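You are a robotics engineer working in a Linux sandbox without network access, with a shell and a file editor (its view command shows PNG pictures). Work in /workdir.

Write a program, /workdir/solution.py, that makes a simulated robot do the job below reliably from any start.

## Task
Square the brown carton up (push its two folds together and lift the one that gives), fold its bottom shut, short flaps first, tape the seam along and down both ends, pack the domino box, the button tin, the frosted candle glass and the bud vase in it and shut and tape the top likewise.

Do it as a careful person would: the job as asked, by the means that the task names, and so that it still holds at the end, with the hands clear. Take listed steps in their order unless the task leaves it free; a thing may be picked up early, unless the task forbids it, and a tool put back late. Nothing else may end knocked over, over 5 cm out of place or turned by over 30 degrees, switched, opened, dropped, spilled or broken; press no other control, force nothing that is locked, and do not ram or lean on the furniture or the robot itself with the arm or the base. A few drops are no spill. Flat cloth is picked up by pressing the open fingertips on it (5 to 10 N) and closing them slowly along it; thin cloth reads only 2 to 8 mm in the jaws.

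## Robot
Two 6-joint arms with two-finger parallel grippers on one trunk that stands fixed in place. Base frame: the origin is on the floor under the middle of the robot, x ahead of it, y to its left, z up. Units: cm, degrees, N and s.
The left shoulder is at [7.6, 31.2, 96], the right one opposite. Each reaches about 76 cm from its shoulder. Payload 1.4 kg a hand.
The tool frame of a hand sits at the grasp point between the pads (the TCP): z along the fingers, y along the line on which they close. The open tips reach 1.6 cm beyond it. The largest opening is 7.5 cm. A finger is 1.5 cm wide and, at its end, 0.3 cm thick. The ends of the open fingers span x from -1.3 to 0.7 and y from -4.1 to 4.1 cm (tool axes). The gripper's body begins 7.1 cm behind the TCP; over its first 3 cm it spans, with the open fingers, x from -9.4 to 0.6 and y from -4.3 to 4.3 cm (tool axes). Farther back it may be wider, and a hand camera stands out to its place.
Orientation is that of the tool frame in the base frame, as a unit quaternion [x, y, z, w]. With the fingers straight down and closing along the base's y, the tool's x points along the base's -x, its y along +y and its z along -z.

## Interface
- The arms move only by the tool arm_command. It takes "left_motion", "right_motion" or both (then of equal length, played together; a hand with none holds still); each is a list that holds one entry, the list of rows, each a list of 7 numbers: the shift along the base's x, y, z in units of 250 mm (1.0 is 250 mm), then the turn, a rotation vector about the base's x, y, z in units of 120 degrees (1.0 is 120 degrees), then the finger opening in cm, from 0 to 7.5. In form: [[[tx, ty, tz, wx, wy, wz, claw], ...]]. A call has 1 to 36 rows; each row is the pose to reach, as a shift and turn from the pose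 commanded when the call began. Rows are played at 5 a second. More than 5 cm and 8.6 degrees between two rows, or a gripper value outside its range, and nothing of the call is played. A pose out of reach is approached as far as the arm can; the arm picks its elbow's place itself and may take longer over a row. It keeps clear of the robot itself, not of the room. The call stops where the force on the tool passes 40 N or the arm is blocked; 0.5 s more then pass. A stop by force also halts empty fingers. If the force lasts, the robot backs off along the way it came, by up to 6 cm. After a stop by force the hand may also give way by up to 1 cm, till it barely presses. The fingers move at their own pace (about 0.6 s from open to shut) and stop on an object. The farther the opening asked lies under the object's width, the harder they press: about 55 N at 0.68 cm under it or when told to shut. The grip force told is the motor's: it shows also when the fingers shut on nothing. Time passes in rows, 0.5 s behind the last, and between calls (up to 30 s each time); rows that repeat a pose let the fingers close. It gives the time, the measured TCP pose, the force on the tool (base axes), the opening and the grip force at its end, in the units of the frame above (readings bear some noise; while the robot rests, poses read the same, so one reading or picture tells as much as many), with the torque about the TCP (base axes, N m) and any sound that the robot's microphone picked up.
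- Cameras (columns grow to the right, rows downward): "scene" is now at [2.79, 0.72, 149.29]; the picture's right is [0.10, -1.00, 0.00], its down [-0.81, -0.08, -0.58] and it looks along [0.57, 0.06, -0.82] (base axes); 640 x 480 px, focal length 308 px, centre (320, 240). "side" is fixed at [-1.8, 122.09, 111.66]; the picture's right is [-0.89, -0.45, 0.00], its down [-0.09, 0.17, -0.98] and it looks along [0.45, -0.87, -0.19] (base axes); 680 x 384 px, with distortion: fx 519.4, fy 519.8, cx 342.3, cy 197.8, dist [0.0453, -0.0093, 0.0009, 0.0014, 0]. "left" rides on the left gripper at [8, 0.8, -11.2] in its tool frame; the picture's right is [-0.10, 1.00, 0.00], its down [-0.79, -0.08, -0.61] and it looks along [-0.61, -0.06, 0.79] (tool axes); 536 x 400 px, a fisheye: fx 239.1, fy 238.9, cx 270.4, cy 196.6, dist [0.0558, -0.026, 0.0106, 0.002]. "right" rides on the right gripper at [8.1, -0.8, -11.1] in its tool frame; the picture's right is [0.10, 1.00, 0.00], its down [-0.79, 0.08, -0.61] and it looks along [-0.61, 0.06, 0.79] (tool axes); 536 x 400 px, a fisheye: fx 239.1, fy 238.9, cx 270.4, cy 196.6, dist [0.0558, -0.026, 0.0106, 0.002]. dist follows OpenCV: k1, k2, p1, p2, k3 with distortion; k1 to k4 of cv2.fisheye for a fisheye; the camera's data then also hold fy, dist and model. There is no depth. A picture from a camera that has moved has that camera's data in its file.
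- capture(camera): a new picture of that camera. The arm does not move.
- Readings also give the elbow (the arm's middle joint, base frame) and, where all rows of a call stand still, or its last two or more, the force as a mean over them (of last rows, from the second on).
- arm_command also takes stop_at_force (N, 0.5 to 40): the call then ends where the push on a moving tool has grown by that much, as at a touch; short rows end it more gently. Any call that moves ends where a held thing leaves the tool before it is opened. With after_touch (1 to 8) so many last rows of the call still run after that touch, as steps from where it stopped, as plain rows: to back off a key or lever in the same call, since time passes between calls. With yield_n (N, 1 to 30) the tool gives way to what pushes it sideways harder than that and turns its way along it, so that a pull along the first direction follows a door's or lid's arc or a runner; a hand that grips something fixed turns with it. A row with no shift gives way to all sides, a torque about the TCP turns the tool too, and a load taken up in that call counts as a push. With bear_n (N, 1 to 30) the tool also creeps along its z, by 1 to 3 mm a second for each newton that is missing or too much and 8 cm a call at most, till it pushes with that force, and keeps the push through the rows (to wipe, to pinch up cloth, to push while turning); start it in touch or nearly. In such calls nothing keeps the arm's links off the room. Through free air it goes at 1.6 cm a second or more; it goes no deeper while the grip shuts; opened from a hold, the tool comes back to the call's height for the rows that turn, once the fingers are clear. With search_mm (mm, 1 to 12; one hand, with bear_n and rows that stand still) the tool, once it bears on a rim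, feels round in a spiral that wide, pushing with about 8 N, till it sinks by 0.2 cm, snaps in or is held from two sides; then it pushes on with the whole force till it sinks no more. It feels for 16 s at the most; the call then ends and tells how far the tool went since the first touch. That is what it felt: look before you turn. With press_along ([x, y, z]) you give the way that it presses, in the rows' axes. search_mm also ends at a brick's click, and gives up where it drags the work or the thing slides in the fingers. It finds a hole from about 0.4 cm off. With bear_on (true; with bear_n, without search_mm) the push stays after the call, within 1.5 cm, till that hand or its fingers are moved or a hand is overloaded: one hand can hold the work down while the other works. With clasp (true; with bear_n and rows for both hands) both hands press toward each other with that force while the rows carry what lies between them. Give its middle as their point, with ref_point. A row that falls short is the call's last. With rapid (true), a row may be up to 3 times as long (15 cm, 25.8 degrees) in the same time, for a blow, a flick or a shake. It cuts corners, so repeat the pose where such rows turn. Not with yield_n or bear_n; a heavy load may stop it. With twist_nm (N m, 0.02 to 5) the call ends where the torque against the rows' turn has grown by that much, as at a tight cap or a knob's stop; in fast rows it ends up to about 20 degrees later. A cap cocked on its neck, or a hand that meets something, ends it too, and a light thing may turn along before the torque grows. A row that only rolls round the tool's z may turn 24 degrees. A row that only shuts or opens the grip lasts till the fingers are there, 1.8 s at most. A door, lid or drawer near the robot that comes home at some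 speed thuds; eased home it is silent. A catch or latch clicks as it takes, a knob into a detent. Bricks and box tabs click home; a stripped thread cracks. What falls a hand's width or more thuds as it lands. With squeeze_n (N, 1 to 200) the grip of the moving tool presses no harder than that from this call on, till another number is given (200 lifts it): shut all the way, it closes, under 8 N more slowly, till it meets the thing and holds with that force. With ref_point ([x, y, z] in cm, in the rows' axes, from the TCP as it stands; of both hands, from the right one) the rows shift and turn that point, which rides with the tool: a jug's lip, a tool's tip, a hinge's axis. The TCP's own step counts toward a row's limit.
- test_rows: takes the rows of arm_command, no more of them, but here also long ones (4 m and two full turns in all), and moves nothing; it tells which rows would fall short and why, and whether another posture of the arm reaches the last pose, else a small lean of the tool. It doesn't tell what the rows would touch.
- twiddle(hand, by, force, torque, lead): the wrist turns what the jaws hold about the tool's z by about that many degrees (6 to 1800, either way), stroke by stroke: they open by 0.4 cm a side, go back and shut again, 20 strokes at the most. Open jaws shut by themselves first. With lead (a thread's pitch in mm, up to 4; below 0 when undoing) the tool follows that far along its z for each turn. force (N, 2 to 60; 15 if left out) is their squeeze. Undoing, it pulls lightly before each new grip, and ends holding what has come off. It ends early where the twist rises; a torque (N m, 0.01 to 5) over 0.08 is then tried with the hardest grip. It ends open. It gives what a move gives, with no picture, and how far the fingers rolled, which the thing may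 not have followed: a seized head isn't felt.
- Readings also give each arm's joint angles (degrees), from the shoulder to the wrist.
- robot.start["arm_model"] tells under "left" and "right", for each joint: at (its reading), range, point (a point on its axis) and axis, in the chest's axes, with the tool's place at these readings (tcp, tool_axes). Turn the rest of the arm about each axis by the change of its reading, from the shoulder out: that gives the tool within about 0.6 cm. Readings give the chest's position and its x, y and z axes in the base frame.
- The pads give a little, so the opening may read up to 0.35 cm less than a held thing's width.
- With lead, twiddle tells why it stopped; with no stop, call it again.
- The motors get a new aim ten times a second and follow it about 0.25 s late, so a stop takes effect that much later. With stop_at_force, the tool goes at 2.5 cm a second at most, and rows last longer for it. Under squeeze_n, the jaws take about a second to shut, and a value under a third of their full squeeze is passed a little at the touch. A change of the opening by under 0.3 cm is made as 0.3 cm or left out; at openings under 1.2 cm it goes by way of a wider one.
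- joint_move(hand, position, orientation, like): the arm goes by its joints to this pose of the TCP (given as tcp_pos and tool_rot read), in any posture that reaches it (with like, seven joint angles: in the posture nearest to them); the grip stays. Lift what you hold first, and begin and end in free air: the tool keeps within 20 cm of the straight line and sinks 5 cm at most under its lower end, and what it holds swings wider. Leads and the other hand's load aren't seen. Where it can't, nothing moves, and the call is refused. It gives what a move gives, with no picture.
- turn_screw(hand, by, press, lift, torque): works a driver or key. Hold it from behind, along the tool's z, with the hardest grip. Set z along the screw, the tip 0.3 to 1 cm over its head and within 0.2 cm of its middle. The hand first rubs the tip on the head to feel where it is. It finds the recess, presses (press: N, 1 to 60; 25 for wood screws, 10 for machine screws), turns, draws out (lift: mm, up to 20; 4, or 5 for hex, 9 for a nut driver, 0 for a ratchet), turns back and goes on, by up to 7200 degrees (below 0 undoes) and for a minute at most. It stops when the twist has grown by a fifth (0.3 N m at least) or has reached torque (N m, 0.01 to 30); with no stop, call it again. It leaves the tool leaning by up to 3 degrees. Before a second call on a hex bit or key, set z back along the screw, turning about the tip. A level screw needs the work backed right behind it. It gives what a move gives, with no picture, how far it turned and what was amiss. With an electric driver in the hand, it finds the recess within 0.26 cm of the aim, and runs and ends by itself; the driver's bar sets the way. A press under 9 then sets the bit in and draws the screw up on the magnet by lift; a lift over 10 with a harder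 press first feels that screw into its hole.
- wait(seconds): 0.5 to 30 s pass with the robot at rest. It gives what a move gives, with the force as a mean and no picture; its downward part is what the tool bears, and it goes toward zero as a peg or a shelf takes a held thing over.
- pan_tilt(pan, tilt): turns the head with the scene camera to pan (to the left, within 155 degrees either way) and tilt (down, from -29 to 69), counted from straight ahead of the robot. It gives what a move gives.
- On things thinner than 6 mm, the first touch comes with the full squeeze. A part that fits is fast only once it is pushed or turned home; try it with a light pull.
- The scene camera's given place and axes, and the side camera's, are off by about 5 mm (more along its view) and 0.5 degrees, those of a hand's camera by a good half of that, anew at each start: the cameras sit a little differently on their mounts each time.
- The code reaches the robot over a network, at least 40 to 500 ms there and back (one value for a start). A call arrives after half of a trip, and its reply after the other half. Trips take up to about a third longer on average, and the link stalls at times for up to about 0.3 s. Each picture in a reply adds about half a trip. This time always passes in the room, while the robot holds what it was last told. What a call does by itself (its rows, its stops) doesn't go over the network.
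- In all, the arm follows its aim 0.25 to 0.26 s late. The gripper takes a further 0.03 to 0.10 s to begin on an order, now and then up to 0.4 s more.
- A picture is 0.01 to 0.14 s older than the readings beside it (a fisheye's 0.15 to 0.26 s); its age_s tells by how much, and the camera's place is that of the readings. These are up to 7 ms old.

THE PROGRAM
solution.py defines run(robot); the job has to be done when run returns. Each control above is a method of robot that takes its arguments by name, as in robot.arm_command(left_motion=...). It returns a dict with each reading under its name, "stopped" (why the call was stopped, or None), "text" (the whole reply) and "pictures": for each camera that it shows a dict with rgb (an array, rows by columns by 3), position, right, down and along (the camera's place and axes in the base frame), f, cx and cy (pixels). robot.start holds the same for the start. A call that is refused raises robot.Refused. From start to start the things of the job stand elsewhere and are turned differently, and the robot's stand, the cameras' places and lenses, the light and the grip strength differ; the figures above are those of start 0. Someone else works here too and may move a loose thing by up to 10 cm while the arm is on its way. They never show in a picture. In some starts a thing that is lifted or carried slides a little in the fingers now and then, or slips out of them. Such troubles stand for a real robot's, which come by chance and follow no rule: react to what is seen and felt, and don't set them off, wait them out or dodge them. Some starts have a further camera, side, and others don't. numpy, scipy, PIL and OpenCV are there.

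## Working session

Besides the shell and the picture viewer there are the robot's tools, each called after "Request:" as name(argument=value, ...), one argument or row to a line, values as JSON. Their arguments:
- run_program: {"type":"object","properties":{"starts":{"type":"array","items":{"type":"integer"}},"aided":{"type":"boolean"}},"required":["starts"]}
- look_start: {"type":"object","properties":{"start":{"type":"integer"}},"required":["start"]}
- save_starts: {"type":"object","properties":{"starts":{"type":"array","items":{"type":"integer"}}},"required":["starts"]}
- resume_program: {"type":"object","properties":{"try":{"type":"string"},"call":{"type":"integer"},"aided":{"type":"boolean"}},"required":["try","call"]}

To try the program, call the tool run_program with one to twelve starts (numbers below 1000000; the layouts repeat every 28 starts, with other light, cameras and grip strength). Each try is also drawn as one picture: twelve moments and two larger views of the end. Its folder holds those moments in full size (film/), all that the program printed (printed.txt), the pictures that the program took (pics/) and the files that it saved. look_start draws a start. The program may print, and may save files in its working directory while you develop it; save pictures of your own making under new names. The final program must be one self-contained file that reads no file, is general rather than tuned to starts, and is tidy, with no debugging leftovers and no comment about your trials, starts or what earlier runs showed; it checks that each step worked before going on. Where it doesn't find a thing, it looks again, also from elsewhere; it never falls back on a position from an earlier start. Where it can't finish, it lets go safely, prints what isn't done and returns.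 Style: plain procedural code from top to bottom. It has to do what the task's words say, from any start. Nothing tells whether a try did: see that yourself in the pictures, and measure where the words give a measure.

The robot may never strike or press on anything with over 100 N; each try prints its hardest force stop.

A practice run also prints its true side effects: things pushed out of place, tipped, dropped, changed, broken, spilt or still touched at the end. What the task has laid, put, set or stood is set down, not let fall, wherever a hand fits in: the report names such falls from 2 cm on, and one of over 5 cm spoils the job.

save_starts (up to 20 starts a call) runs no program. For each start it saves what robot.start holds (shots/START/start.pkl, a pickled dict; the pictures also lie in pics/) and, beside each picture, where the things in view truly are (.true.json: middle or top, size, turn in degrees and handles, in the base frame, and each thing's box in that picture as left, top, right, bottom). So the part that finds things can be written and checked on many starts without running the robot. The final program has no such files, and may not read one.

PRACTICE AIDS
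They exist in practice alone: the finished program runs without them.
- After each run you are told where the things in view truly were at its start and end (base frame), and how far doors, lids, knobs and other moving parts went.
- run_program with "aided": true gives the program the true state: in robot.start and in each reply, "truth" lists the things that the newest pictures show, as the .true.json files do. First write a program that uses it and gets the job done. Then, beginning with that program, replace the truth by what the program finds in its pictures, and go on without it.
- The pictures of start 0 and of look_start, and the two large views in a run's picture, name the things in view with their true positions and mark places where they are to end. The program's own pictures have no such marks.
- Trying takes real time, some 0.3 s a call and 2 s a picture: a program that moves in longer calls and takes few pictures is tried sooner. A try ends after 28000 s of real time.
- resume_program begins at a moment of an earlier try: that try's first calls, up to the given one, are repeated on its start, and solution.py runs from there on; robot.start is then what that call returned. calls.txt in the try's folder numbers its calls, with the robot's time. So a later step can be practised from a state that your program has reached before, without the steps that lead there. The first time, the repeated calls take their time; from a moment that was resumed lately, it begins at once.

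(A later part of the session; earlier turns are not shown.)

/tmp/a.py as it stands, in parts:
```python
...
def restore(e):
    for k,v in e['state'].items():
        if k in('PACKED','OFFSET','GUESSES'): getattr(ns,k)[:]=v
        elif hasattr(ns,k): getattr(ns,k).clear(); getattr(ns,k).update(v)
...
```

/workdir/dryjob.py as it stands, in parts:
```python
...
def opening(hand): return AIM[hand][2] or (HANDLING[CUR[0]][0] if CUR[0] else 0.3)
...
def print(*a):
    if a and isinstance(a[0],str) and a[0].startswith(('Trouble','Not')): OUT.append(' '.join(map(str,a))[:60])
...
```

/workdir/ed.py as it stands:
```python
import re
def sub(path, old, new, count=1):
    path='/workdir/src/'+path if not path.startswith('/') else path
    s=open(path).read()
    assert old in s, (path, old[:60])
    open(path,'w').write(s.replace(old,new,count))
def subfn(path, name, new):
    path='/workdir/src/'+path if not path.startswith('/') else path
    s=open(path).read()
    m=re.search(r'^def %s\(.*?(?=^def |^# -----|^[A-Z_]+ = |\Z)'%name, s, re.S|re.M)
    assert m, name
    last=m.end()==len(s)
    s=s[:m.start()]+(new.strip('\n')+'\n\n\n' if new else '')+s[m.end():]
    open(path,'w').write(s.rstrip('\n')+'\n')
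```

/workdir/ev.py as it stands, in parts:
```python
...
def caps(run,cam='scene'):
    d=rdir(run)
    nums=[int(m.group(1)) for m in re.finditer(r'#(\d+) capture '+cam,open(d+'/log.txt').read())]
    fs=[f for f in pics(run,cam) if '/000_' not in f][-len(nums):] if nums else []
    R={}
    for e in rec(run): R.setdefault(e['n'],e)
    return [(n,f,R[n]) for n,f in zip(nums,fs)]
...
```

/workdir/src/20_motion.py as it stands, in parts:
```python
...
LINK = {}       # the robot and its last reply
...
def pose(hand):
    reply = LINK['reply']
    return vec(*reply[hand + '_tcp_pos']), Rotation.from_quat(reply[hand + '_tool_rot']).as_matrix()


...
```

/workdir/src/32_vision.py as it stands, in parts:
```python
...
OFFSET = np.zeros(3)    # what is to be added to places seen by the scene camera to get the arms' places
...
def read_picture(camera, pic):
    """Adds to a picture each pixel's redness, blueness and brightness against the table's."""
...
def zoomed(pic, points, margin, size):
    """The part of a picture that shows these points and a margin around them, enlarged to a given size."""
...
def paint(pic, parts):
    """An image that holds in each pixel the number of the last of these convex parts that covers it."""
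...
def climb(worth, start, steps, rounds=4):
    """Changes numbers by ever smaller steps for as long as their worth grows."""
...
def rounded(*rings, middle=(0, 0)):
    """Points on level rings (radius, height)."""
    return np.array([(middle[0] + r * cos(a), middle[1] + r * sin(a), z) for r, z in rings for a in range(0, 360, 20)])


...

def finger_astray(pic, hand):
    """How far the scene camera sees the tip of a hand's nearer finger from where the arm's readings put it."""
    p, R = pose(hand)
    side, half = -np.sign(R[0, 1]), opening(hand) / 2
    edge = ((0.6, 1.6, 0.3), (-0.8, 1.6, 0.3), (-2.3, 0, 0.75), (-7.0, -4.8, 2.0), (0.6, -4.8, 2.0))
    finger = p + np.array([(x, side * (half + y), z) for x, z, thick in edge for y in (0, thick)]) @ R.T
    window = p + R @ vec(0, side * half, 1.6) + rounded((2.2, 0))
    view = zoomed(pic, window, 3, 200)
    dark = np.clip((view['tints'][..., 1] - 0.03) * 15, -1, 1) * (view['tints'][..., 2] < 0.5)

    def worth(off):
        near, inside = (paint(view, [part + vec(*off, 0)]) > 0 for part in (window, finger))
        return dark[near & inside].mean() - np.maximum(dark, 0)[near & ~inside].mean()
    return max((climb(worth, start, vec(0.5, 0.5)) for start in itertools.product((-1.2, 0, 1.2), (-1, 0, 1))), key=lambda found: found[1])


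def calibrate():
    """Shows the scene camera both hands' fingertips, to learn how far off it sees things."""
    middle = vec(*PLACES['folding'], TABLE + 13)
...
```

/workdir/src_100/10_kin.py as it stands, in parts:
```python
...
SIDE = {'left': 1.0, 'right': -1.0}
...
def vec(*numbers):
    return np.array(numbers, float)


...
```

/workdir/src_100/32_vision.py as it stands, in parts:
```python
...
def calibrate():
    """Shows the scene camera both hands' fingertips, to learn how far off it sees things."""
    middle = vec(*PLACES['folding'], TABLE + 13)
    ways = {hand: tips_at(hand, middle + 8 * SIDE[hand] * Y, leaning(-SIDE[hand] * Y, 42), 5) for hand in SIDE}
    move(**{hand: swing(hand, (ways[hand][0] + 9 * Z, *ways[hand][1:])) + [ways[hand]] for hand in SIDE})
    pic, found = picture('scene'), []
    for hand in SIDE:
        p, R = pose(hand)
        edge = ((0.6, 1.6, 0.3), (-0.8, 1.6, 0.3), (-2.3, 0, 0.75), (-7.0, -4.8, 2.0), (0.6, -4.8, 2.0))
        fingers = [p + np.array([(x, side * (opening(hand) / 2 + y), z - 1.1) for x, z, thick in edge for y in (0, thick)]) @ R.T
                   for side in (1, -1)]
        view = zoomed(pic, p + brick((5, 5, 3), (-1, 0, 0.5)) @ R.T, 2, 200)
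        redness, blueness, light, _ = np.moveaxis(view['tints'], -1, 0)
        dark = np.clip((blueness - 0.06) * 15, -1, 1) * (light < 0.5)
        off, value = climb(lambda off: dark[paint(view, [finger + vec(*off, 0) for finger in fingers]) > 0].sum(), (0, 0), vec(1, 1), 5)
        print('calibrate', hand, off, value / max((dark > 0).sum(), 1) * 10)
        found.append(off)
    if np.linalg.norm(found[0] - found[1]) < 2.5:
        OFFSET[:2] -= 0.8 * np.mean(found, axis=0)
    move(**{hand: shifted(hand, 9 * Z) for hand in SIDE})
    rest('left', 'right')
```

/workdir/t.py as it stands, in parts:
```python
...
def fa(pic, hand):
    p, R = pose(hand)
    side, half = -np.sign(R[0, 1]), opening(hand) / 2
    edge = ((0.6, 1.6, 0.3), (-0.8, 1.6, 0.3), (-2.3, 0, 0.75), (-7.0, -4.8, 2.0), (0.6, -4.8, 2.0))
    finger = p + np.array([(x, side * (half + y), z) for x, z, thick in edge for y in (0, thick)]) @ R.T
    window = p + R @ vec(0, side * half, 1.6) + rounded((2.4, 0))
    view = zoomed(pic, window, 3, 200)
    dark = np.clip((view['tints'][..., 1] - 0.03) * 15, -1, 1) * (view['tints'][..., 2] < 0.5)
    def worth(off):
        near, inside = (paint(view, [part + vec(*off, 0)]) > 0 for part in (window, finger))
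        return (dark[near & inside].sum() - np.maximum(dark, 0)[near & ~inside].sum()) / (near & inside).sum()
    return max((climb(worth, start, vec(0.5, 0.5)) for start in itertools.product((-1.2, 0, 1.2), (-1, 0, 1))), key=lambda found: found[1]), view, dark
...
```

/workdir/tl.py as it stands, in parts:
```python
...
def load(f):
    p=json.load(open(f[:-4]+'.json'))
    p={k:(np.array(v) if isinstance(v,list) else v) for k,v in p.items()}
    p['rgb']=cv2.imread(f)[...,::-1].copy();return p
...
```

View /workdir/v/a.png

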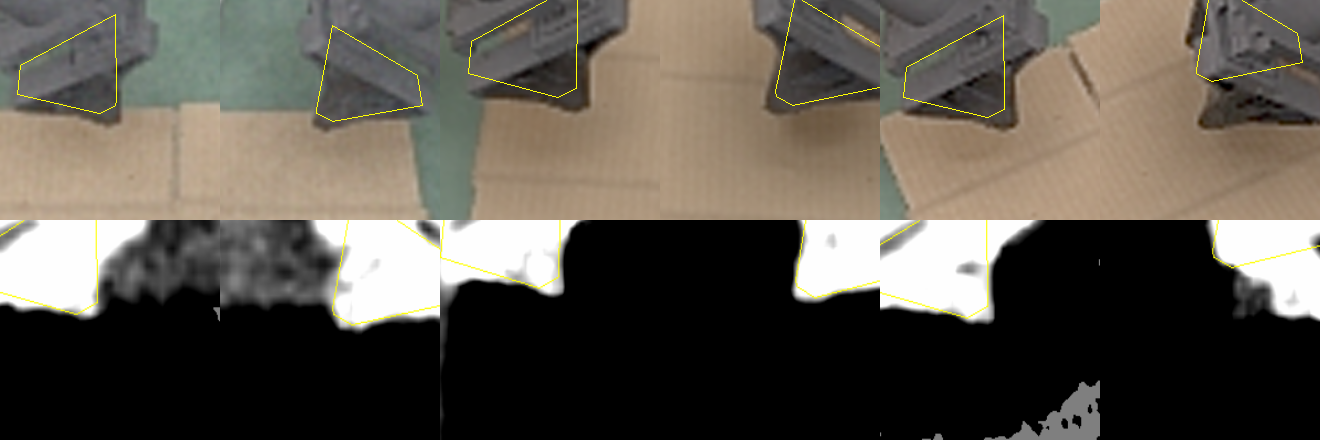

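```bash
cd /workdir && python - <<'EOF'
s=open('t.py').read()
s=s.replace("dark = np.clip((view['tints'][..., 1] - 0.03) * 15, -1, 1) * (view['tints'][..., 2] < 0.5)",
"""_, blueness, light, _ = np.moveaxis(view['tints'], -1, 0)
    dark = np.clip(np.maximum((blueness - 0.08) * 15, (-0.17 - light) * 6), -1, 1)""")
open('t.py','w').write(s)
EOF
./py t.py
```

```text
097_start0 new [0.3 0.3] 0.93 [-1.9 -1.2] 0.76 raw err [-0.1, 0.2] [-0.2, 0.8]
097_start3 new [0.4 0.9] 0.93 [ 0.1 -0.5] 0.87 raw err [-0.0, 0.1] [-0.1, 0.2]
097_start30 new [ 1.4 -0.4] 0.94 [-0.8 -2.3] 0.69 raw err [1.6, -1.0] [1.3, -0.7]
097_start5 new [0.  0.2] 0.90 [-0. -1.] 0.84 raw err [-0.4, -0.9] [-0.5, -0.9]
098_start3 new [0.4 0.9] 0.93 [ 0.1 -0.4] 0.80 raw err [0.0, 0.1] [-0.1, 0.1]
098_start30 new [ 1.6 -0.4] 0.95 [-0.6 -2.4] 0.66 raw err [1.8, -1.1] [1.3, -0.7]
098_start5 new [0.3 0.1] 0.91 [-0.  -1.1] 0.81 raw err [-0.4, -0.9] [-0.5, -0.9]
098_start58 new [-0.   0.4] 0.94 [-0.7 -0.5] 0.66 raw err [-0.4, -0.1] [-0.4, -0.0]
099_start30 new [ 1.6 -0.4] 0.94 [-0.7 -2.4] 0.69 raw err [1.8, -1.1] [1.3, -0.7]
099_start58 new [-0.1  0.5] 0.94 [-0.7 -0.4] 0.68 raw err [-0.4, -0.1] [-0.4, -0.0]
099_start86 new [ 1.2 -0.2] 0.93 [ 0.1 -0.9] 0.74 raw err [0.3, -0.5] [0.0, 0.0]
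100_start3 new [0.4 0.9] 0.93 [ 0.1 -0.5] 0.88 raw err [-0.0, 0.1] [-0.1, 0.2]
100_start30 new [ 1.5 -0.4] 0.95 [-0.7 -2.4] 0.68 raw err [1.8, -1.1] [1.3, -0.7]
100_start5 new [0.3 0.2] 0.89 [-0.1 -1. ] 0.79 raw err [-0.4, -0.9] [-0.5, -0.9]
100_start58 new [-0.1  0.4] 0.94 [-0.7 -0.4] 0.66 raw err [-0.4, -0.1] [-0.4, -0.0]
101_start3 new [0.5 0.9] 0.93 [ 0.1 -0.4] 0.81 raw err [0.0, 0.1] [-0.1, 0.1]
101_start30 new [ 1.6 -0.4] 0.95 [-0.7 -2.4] 0.68 raw err [1.6, -1.0] [1.3, -0.7]
101_start5 new [0.3 0.2] 0.89 [-0.1 -1. ] 0.79 raw err [-0.4, -0.9] [-0.5, -0.9]
102_start30 new [ 1.5 -0.4] 0.95 [-0.7 -2.4] 0.68 raw err [1.6, -1.0] [1.3, -0.7]
102_start5 new [0.3 0.1] 0.91 [-0.1 -1. ] 0.84 raw err [-0.4, -0.9] [-0.5, -0.8]
```

View /workdir/v/a.png

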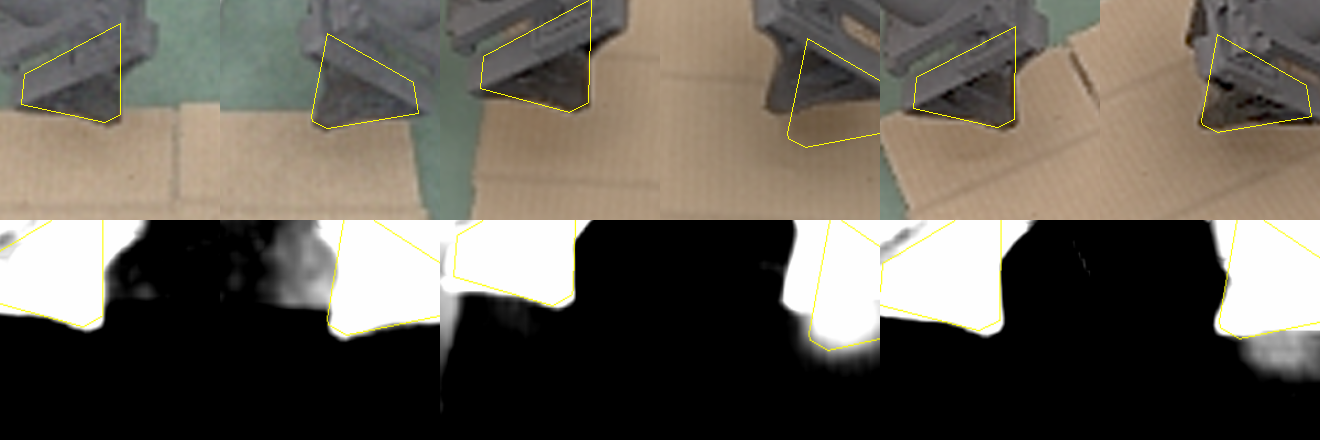

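```bash
cd /workdir && python - <<'EOF'
s=open('t.py').read()
s=s.replace("_, blueness, light, _ = np","redness, blueness, light, _ = np").replace("dark = np.clip(np.maximum((blueness - 0.08) * 15, (-0.17 - light) * 6), -1, 1)",
"dark = np.clip(np.maximum((blueness - 0.08) * 15, np.min([(-0.17 - light) * 6, (blueness + 0.06) * 25, (redness - 0.07) * 25], axis=0)), -1, 1)")
open('t.py','w').write(s)
EOF
./py t.py
```

```text
097_start0 new [0.7 0.6] 0.92 [-0.1 -1.1] 0.93 raw err [-0.1, 0.2] [-0.2, 0.8]
097_start3 new [0.6 0.9] 0.94 [ 0.2 -0.6] 0.88 raw err [-0.0, 0.1] [-0.1, 0.2]
097_start30 new [1.9 0. ] 0.90 [ 1.7 -2. ] 0.87 raw err [1.6, -1.0] [1.3, -0.7]
097_start5 new [0.3 0.7] 0.90 [ 0.7 -1.8] 0.80 raw err [-0.4, -0.9] [-0.5, -0.9]
098_start3 new [0.6 0.9] 0.94 [ 0.1 -0.5] 0.92 raw err [0.0, 0.1] [-0.1, 0.1]
098_start30 new [ 2.  -0.1] 0.93 [ 1.7 -1.8] 0.93 raw err [1.8, -1.1] [1.3, -0.7]
098_start5 new [0.6 0.4] 0.93 [ 0.7 -1.4] 0.84 raw err [-0.4, -0.9] [-0.5, -0.9]
098_start58 new [0.5 0.7] 0.94 [ 0.  -1.1] 0.92 raw err [-0.4, -0.1] [-0.4, -0.0]
099_start30 new [ 2.  -0.1] 0.89 [ 1.7 -1.8] 0.90 raw err [1.8, -1.1] [1.3, -0.7]
099_start58 new [0.6 0.6] 0.93 [-0.1 -1. ] 0.91 raw err [-0.4, -0.1] [-0.4, -0.0]
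099_start86 new [1.7 0.3] 0.90 [ 0.7 -1.4] 0.81 raw err [0.3, -0.5] [0.0, 0.0]
100_start3 new [0.5 0.9] 0.95 [ 0.2 -0.6] 0.91 raw err [-0.0, 0.1] [-0.1, 0.2]
100_start30 new [2. 0.] 0.90 [ 1.7 -1.8] 0.93 raw err [1.8, -1.1] [1.3, -0.7]
100_start5 new [0.7 0.6] 0.90 [ 0.5 -1.2] 0.85 raw err [-0.4, -0.9] [-0.5, -0.9]
100_start58 new [0.6 0.8] 0.89 [-0.1 -1. ] 0.92 raw err [-0.4, -0.1] [-0.4, -0.0]
101_start3 new [0.8 1. ] 0.94 [ 0.2 -0.6] 0.90 raw err [0.0, 0.1] [-0.1, 0.1]
101_start30 new [2.1 0. ] 0.89 [ 1.6 -1.8] 0.91 raw err [1.6, -1.0] [1.3, -0.7]
101_start5 new [0.7 0.6] 0.90 [ 0.5 -1.2] 0.85 raw err [-0.4, -0.9] [-0.5, -0.9]
102_start30 new [2.1 0. ] 0.91 [ 1.6 -1.7] 0.94 raw err [1.6, -1.0] [1.3, -0.7]
102_start5 new [0.6 0.4] 0.92 [ 0.8 -1.5] 0.81 raw err [-0.4, -0.9] [-0.5, -0.8]
```

View /workdir/v/a.png

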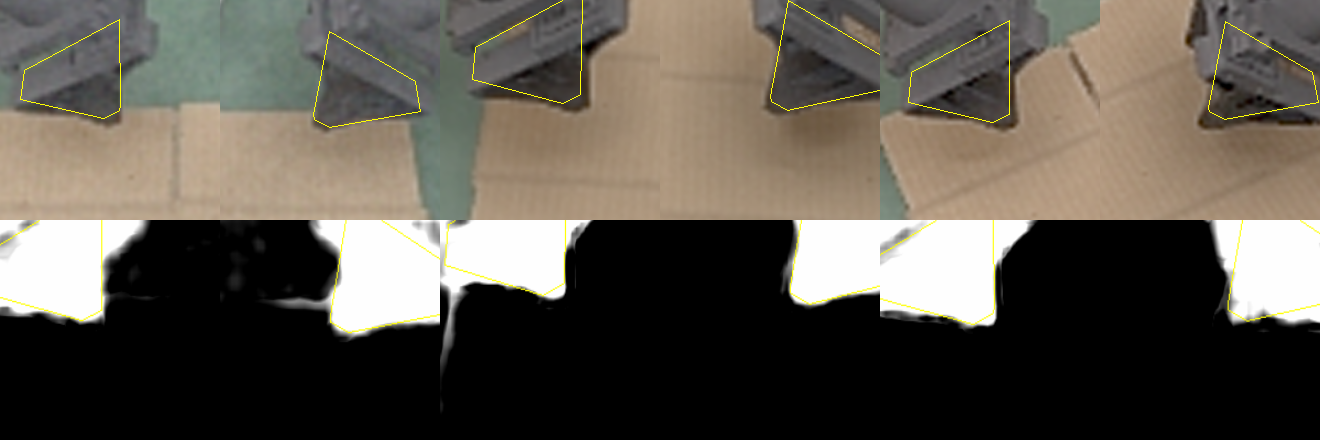

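```bash
cd /workdir
cat > e1.py <<'EOF'
from ed import *
subfn('32_vision.py','finger_astray','''
def finger_astray(pic, hand):
    """How far the scene camera sees the tip of a hand's nearer finger from where the arm's readings put it."""
    p, R = pose(hand)
    side, half = -np.sign(R[0, 1]), opening(hand) / 2
    edge = ((0.6, 0.8, 0.3), (-0.8, 0.8, 0.3), (-2.3, -0.8, 0.75), (-7.0, -5.6, 2.0), (0.6, -5.6, 2.0))
    finger = p + np.array([(x, side * (half + y), z) for x, z, thick in edge for y in (0, thick)]) @ R.T
    window = p + R @ vec(0, side * half, 0.8) + rounded((2.4, 0))
    view = zoomed(pic, window, 3, 200)
    redness, blueness, light, _ = np.moveaxis(view['tints'], -1, 0)
    dim = np.min([(-0.17 - light) * 6, (blueness + 0.06) * 25, (redness - 0.07) * 25], axis=0)
    grey = np.clip(np.maximum((blueness - 0.08) * 15, dim), -1, 1)

    def worth(off):
        near, inside = (paint(view, [part + vec(*off, 0)]) > 0 for part in (window, finger))
        return (grey[near & inside].sum() - np.maximum(grey, 0)[near & ~inside].sum()) / max((near & inside).sum(), 50)
    return max((climb(worth, start, vec(0.5, 0.5)) for start in itertools.product((-1.2, 0, 1.2), (-1, 0, 1))), key=lambda found: found[1])
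''')
EOF
python e1.py; cat > t.py <<'EOF'
from fitset import *
import glob
for d in sorted(glob.glob('runs/097*')+glob.glob('runs/099*')+glob.glob('runs/102*')):
    run=os.path.basename(d); L=open(d+'/log.txt').read()
    m=re.search(r'#(\d+) capture scene\ncalibrate',L)
    if not m: continue
    n,f,e=[c for c in caps(run) if c[0]==int(m.group(1))][0]; restore(e); OFFSET[:]=0; LINK['reply']=e['r']
    raw=load(f); pic=read_picture('scene',raw)
    rawerr=re.search(r'vase (\[.*?\]).*gun (\[.*?\])',L)
    F=[finger_astray(pic,h) for h in SIDE]
    print(run,'new',*['%s %.2f'%(o.round(1),s) for o,s in F],'raw err',*(rawerr.groups() if rawerr else []))
EOF
./py t.py; grep -v '^#' runs/102_start30/log.txt | grep -n -i -E 'MARK|Trouble' | cut -c1-110 | tail -75
```

```text
097_start0 new [0.4 0. ] 0.92 [-0.4 -0.5] 0.93 raw err [-0.1, 0.2] [-0.2, 0.8]
097_start3 new [0.3 0.3] 0.94 [-0.2  0.1] 0.88 raw err [-0.0, 0.1] [-0.1, 0.2]
097_start30 new [ 1.5 -0.6] 0.90 [ 1.4 -1.3] 0.88 raw err [1.6, -1.0] [1.3, -0.7]
097_start5 new [-0.1  0.1] 0.91 [ 0.3 -1.1] 0.80 raw err [-0.4, -0.9] [-0.5, -0.9]
099_start30 new [ 1.6 -0.6] 0.88 [ 1.3 -1.2] 0.90 raw err [1.8, -1.1] [1.3, -0.7]
099_start58 new [0.2 0.1] 0.93 [-0.5 -0.4] 0.91 raw err [-0.4, -0.1] [-0.4, -0.0]
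099_start86 new [ 1.4 -0.2] 0.89 [ 0.4 -0.8] 0.81 raw err [0.3, -0.5] [0.0, 0.0]
102_start30 new [ 1.7 -0.6] 0.89 [ 1.3 -1.1] 0.94 raw err [1.6, -1.0] [1.3, -0.7]
102_start5 new [ 0.2 -0.1] 0.93 [ 0.4 -0.9] 0.81 raw err [-0.4, -0.9] [-0.5, -0.8]
1:MARK 1 survey  0 t=0
9:MARK 2 move_gun gun ready 8 t=16
14:MARK 2 move_gun gun ready 21 t=36
16:MARK 3 make_room  22 t=36
20:MARK 4 place_flat  24 t=36
23:MARK 4 place_flat  31 t=52
26:MARK 5 prepare domino box 32 t=52
32:MARK 5 prepare domino box 47 t=79
34:MARK 6 prepare button tin 48 t=79
40:MARK 6 prepare button tin 63 t=104
42:MARK 7 prepare bud vase 64 t=104
48:MARK 7 prepare bud vase 79 t=129
50:MARK 8 prepare frosted candle glass 80 t=129
56:MARK 8 prepare frosted candle glass 95 t=155
58:MARK 9 make_room  96 t=155
61:MARK 10 open_carton  98 t=155
67:MARK 10 open_carton  109 t=180
81:MARK bent 124 t=214
102:MARK 10 open_carton  145 t=256
105:MARK 11 shut_short_flaps  146 t=256
128:MARK 11 shut_short_flaps  162 t=280
133:MARK 11 shut_short_flaps  167 t=296
136:MARK 12 shut_long_flaps  168 t=296
142:MARK 12 shut_long_flaps  176 t=316
173:MARK 12 shut_long_flaps  196 t=343
202:MARK 12 shut_long_flaps  215 t=370
205:MARK 13 seal  216 t=370
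217:MARK aim 230 t=403
239:MARK half 250 t=427
260:MARK 13 seal  282 t=494
273:MARK aim 297 t=527
294:MARK half 316 t=550
309:MARK 13 seal  342 t=611
313:MARK 14 turn_over  344 t=611
324:MARK 14 turn_over  357 t=636
335:MARK 14 turn_over  368 t=662
338:MARK 15 pack domino box 369 t=662
354:MARK 15 pack domino box 383 t=692
357:MARK 16 pack button tin 384 t=692
373:MARK 16 pack button tin 398 t=721
376:MARK 17 pack bud vase 399 t=721
392:MARK 17 pack bud vase 413 t=750
395:MARK 18 pack frosted candle glass 414 t=750
402:Trouble: the frosted candle glass is not where it was
403:MARK 18 pack frosted candle glass 420 t=763
419:MARK 18 pack frosted candle glass 434 t=790
422:MARK 19 shut_short_flaps  435 t=790
445:MARK 19 shut_short_flaps  451 t=827
468:MARK 19 shut_short_flaps  467 t=851
473:MARK 19 shut_short_flaps  472 t=867
484:MARK 19 shut_short_flaps  483 t=890
487:MARK 20 shut_long_flaps  484 t=890
493:MARK 20 shut_long_flaps  492 t=932
520:Trouble: a flap is stuck
521:MARK 20 shut_long_flaps  510 t=976
553:MARK 20 shut_long_flaps  531 t=1021
555:MARK 21 seal  532 t=1021
566:MARK aim 546 t=1057
588:MARK half 566 t=1082
606:MARK 21 seal  595 t=1146
612:Trouble: stopped in row 1 (right hand): the force on the tool passed its limit at 40 N (the readings are f
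613:MARK 21 seal  603 t=1166
617:Trouble: the carton is not to be made out
618:MARK 21 seal  606 t=1180
622:Trouble: the carton is not to be made out
623:MARK 21 seal  609 t=1194
627:Trouble: the carton is not to be made out
628:MARK 21 seal  612 t=1207
632:Trouble: the carton is not to be made out
633:MARK 22 move_gun gun home 615 t=1221
638:MARK 22 move_gun gun home 628 t=1240
```

```bash
cd /workdir && grep -v '^#' runs/102_start30/log.txt | sed -n '105,204p' | grep -v '^    push' | cut -c1-150 | awk 'NR%2==1 || /MARK|see/' ; echo ......; grep -v '^#' runs/102_start30/log.txt | sed -n '422,555p' | grep -v '^    push' | cut -c1-150 | awk 'NR%2==1 || /MARK|see/'
```

```text
MARK 11 shut_short_flaps  146 t=256
    see 10868/0.96 (1) [44.5 -3.  86.6] turn 0.9 shear -2.0 flaps [2.0, -4.0, 76.0, 0.0] ERR [ 0.6  0.1 -0.1] 0.5 max 0.8
     wall 86.8 bot -2 -1 70 -0
     wall 89.1 bot -2 -1 64 14 [44.  -3.8 86.8] 1.1
     wall 86.5 bot -2 -1 64 26 [44.6 -3.6 86.6] 1.1
     wall 86.5 bot -2 -1 64 48 [44.6 -3.6 86.6] 1.1
     wall 86.6 bot -2 -2 64 66 [44.6 -3.6 86.6] 1.5
     wall 87.2 bot -2 -2 64 113 [44.6 -4.8 86.6] 1.1
MARK 11 shut_short_flaps  162 t=280
    see 10399/0.96 9777/0.96 (2) [45.4 -5.4 86.6] turn 2.8 shear -2.0 flaps [1.0, -6.0, 72.0, 58.0] ERR [ 0.6  0.1 -0.1] -0.5 max 1.0
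     wall 86.6 bot -1 -1 64 58
     wall 87.4 bot -2 -2 97 98 [44.8 -5.6 86.6] 1.1
MARK 11 shut_short_flaps  167 t=296
    see 10385/0.96 10324/0.96 (2) [45.4 -5.5 86.6] turn 2.8 shear -2.0 flaps [0.0, -6.0, 88.0, 96.0] ERR [ 0.5  0.1 -0. ] -0.4 max 0.7
MARK 12 shut_long_flaps  168 t=296
    see 10390/0.96 (1) [45.4 -5.5 86.6] turn 3.2 shear -2.0 flaps [1.0, -6.0, 88.0, 98.0] ERR [ 0.5  0.  -0. ] -0.1 max 0.7
     wall 87.4 bot -2 -2 - 98
     wall 87.4 bot -2 -1 92 92 [45.4 -0.2 86.8] 71.8
MARK 12 shut_long_flaps  176 t=316
    see 6856/0.87 3837/0.48 (2) [45.6  0.2 86.6] turn 74.5 shear -2.0 flaps [0.0, 2.0, 83.0, 94.0] ERR [ 0.4  0.1 -0. ] -0.3 max 0.5
     wall 87.4 bot -2 -1 83 - [45.2  0.1 86.6] 72.6
     wall 88.3 bot 10 6 84 83 [45.3 -0.4 86.8] 73.3
     wall 89.0 bot 18 7 84 83 [45.5 -0.4 86.8] 74.1
     wall 89.5 bot 24 6 84 83 [45.5 -0.3 86.7] 74.5
     wall 89.6 bot 27 6 84 83 [45.5 -0.2 86.6] 74.5
     wall 89.6 bot 29 6 85 84 [45.5 -0.2 86.6] 74.5
     wall 89.5 bot 64 5 88 88 [45.5 -0.3 86.6] 74.5
     wall 89.5 bot 90 6 90 90 [45.7  0.  86.6] 74.5
MARK 12 shut_long_flaps  196 t=343
    see 7305/0.92 7241/0.92 (2) [46.6  0.9 86.6] turn 75.6 shear -2.0 flaps [2.0, 49.0, 87.0, 87.0] ERR [ 0.4  0.1 -0. ] -0.3 max 0.5
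     wall 87.5 bot 46 1 89 - [46.1  0.8 86.6] 73.7
     wall 88.0 bot 46 10 88 85 [46.3  1.1 87. ] 74.2
     wall 88.5 bot 46 20 88 86 [46.3  1.1 87. ] 74.9
     wall 88.7 bot 46 24 88 86 [46.4  0.9 86.9] 74.9
     wall 88.8 bot 46 27 88 86 [46.3  0.9 86.8] 74.9
     wall 89.8 bot 46 58 88 88 [46.1  1.  86.6] 76.1
     wall 89.8 bot 46 86 89 90 [46.1  0.6 86.6] 76.1
     wall 88.2 bot 46 45 88 88 [45.9  0.3 86.6] 74.9
MARK 12 shut_long_flaps  215 t=370
    see 6581/0.92 6506/0.92 (2) [46.2  0.5 86.6] turn 76.2 shear -2.0 flaps [48.0, 46.0, 86.0, 88.0] ERR [ 0.3  0.2 -0. ] -0.6 max 0.6
......
MARK 19 shut_short_flaps  435 t=790
    see 7225/0.84 7218/0.84 7223/0.84 (27) [43.4 -5.  79.1] turn 5.6 shear -2.0 flaps [2.0, -4.0, 16.0, -2.0] ERR [ 0.5 -0.1 -0.2] 0.5 max 1.0
     wall 89.2 bot - - 90 - top 1 - -1 -1
     wall 89.2 bot 90 90 90 - top 1 0 5 13 [43.  -5.1 79.2] 5.2
     wall 89.2 bot - 90 90 90 top 1 0 5 26 [43.  -5.1 79.2] 5.2
     wall 89.2 bot - 90 90 90 top 1 0 5 48 [43.  -5.1 79.2] 5.2
     wall 89.2 bot - 90 90 90 top 1 0 5 68 [43.  -5.1 79.2] 5.2
     wall 89.2 bot - 90 90 90 top 1 0 5 111 [43.  -5.1 79.2] 5.2
MARK 19 shut_short_flaps  451 t=827
    see 7446/0.88 7405/0.88 (2) [43.4 -5.1 79.1] turn 5.6 shear -2.0 flaps [2.0, -2.0, 58.0, 2.0] ERR [ 0.6  0.1 -0.1] 0.7 max 0.9
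     wall 89.2 bot - - 90 - top 1 - 1 -
     wall 89.2 bot 90 90 90 - top 1 0 13 57 [43.  -5.5 79.3] 5.6
     wall 89.2 bot 90 90 90 - top 1 0 25 57 [43.  -5.4 79.2] 6.0
     wall 89.2 bot 90 90 90 - top 1 0 44 57 [43.  -5.4 79.2] 6.0
     wall 89.2 bot 90 90 90 - top 1 0 68 57 [43.  -5.4 79.2] 6.0
     wall 89.2 bot 90 90 90 - top 1 0 116 57 [43.  -5.4 79.2] 6.0
MARK 19 shut_short_flaps  467 t=851
    see 7117/0.88 6566/0.88 (2) [43.6 -5.3 79.1] turn 5.8 shear -2.0 flaps [2.0, -2.0, 58.0, 59.0] ERR [ 0.6  0.1 -0.1] 0.1 max 0.9
     wall 89.2 bot - - 90 - top 1 - 58 -
     wall 89.2 bot - 90 90 - top 1 0 84 60 [43.  -5.4 79.2] 6.0
MARK 19 shut_short_flaps  472 t=867
    see 7172/0.88 7146/0.88 (2) [43.6 -5.3 79.1] turn 5.8 shear -2.0 flaps [2.0, -2.0, 61.0, 97.0] ERR [ 0.6  0.1 -0.3] 0.1 max 1.3
     wall 89.2 bot 90 90 90 - top 1 0 84 94 [43.  -5.4 79.2] 6.0
     wall 89.2 bot 90 90 90 - top 1 17 84 94 [42.8 -5.6 79.2] 6.0
     wall 89.2 bot 90 90 90 - top 1 52 86 103 [43.7 -5.6 79.2] 2.6
     wall 89.2 bot 90 90 90 - top -1 28 84 98 [44.5 -5.4 79.2] 3.7
MARK 19 shut_short_flaps  483 t=890
    see 5409/0.84 5315/0.84 5369/0.83 (54) [45.9 -5.4 79.1] turn 3.7 shear -2.0 flaps [57.0, -11.0, 86.0, 120.0] ERR [ 1.4 -0.1 -0.6] 0.5 max 3.0
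     wall 89.2 bot - - 90 - top -1 - 84 -
MARK 20 shut_long_flaps  484 t=890
    see 5542/0.75 5538/0.71 5544/0.74 (27) [45.8 -5.3 79.1] turn 3.6 shear -2.0 flaps [57.0, -10.0, 86.0, 120.0] ERR [ 1.2  0.  -0.7] 0.2 max 2.9
     wall 89.2 bot 90 90 90 - top -1 28 84 85 [45.1 -5.5 79.2] 3.0
     wall 89.2 bot 90 90 90 - top -1 27 84 85 [45.9  1.6 79.2] 76.4
MARK 20 shut_long_flaps  492 t=932
    see 4160/0.77 1511/-0.58 4164/0.77 (54) [46.4  1.8 79.1] turn 75.9 shear -2.0 flaps [44.0, 1.0, 85.0, 166.0] ERR [ 0.3 -0.2 -0.4] -2.7 max 1.2
     wall 89.2 bot 90 90 90 - top 10 27 84 85 [46.   1.5 79.2] 76.1
     wall 89.2 bot 90 90 90 - top 19 27 84 85 [46.   1.6 79.3] 76.4
     wall 89.2 bot 90 90 90 - top 24 27 85 85 [46.   1.6 79.2] 76.4
     wall 89.2 bot 90 90 90 - top 25 27 85 85 [46.   1.6 79.2] 76.4
     wall 89.2 bot 90 90 90 - top 26 27 85 85 [46.   1.6 79.2] 76.4
     wall 89.2 bot 90 90 90 - top 28 27 85 85 [46.   1.6 79.2] 76.4
Trouble: a flap is stuck
MARK 20 shut_long_flaps  510 t=976
    see 4424/0.80 4447/0.80 4430/0.80 (54) [46.9  1.7 79.1] turn 76.9 shear -2.0 flaps [44.0, 15.0, 85.0, 166.0] ERR [ 0.3 -0.2 -0.4] -2.8 max 1.2
     wall 89.2 bot 90 90 90 - top 21 27 84 85 [46.4  1.5 79.2] 77.2
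     wall 89.2 bot 90 90 90 - top 24 27 85 85 [46.4  1.5 79.2] 77.1
     wall 89.2 bot 90 90 90 - top 27 27 85 85 [46.4  1.5 79.2] 77.1
     wall 89.2 bot 90 90 90 - top 29 27 86 85 [46.4  1.6 79.2] 77.2
     wall 89.2 bot 90 90 90 - top 37 27 86 85 [46.4  1.6 79.2] 77.2
     wall 89.2 bot 90 90 90 - top 60 27 88 87 [46.4  1.6 79.2] 77.2
     wall 89.2 bot 90 90 90 - top 76 27 89 89 [46.4  1.6 79.2] 77.2
     wall 89.2 bot 90 90 - - top 43 27 87 86 [46.6  2.5 79.2] 81.8
MARK 20 shut_long_flaps  531 t=1021
    see 4845/0.85 4825/0.85 4842/0.86 (12) [47.1  2.6 79.1] turn 81.2 shear -2.0 flaps [41.0, 44.0, 83.0, 165.0]
MARK 21 seal  532 t=1021
```

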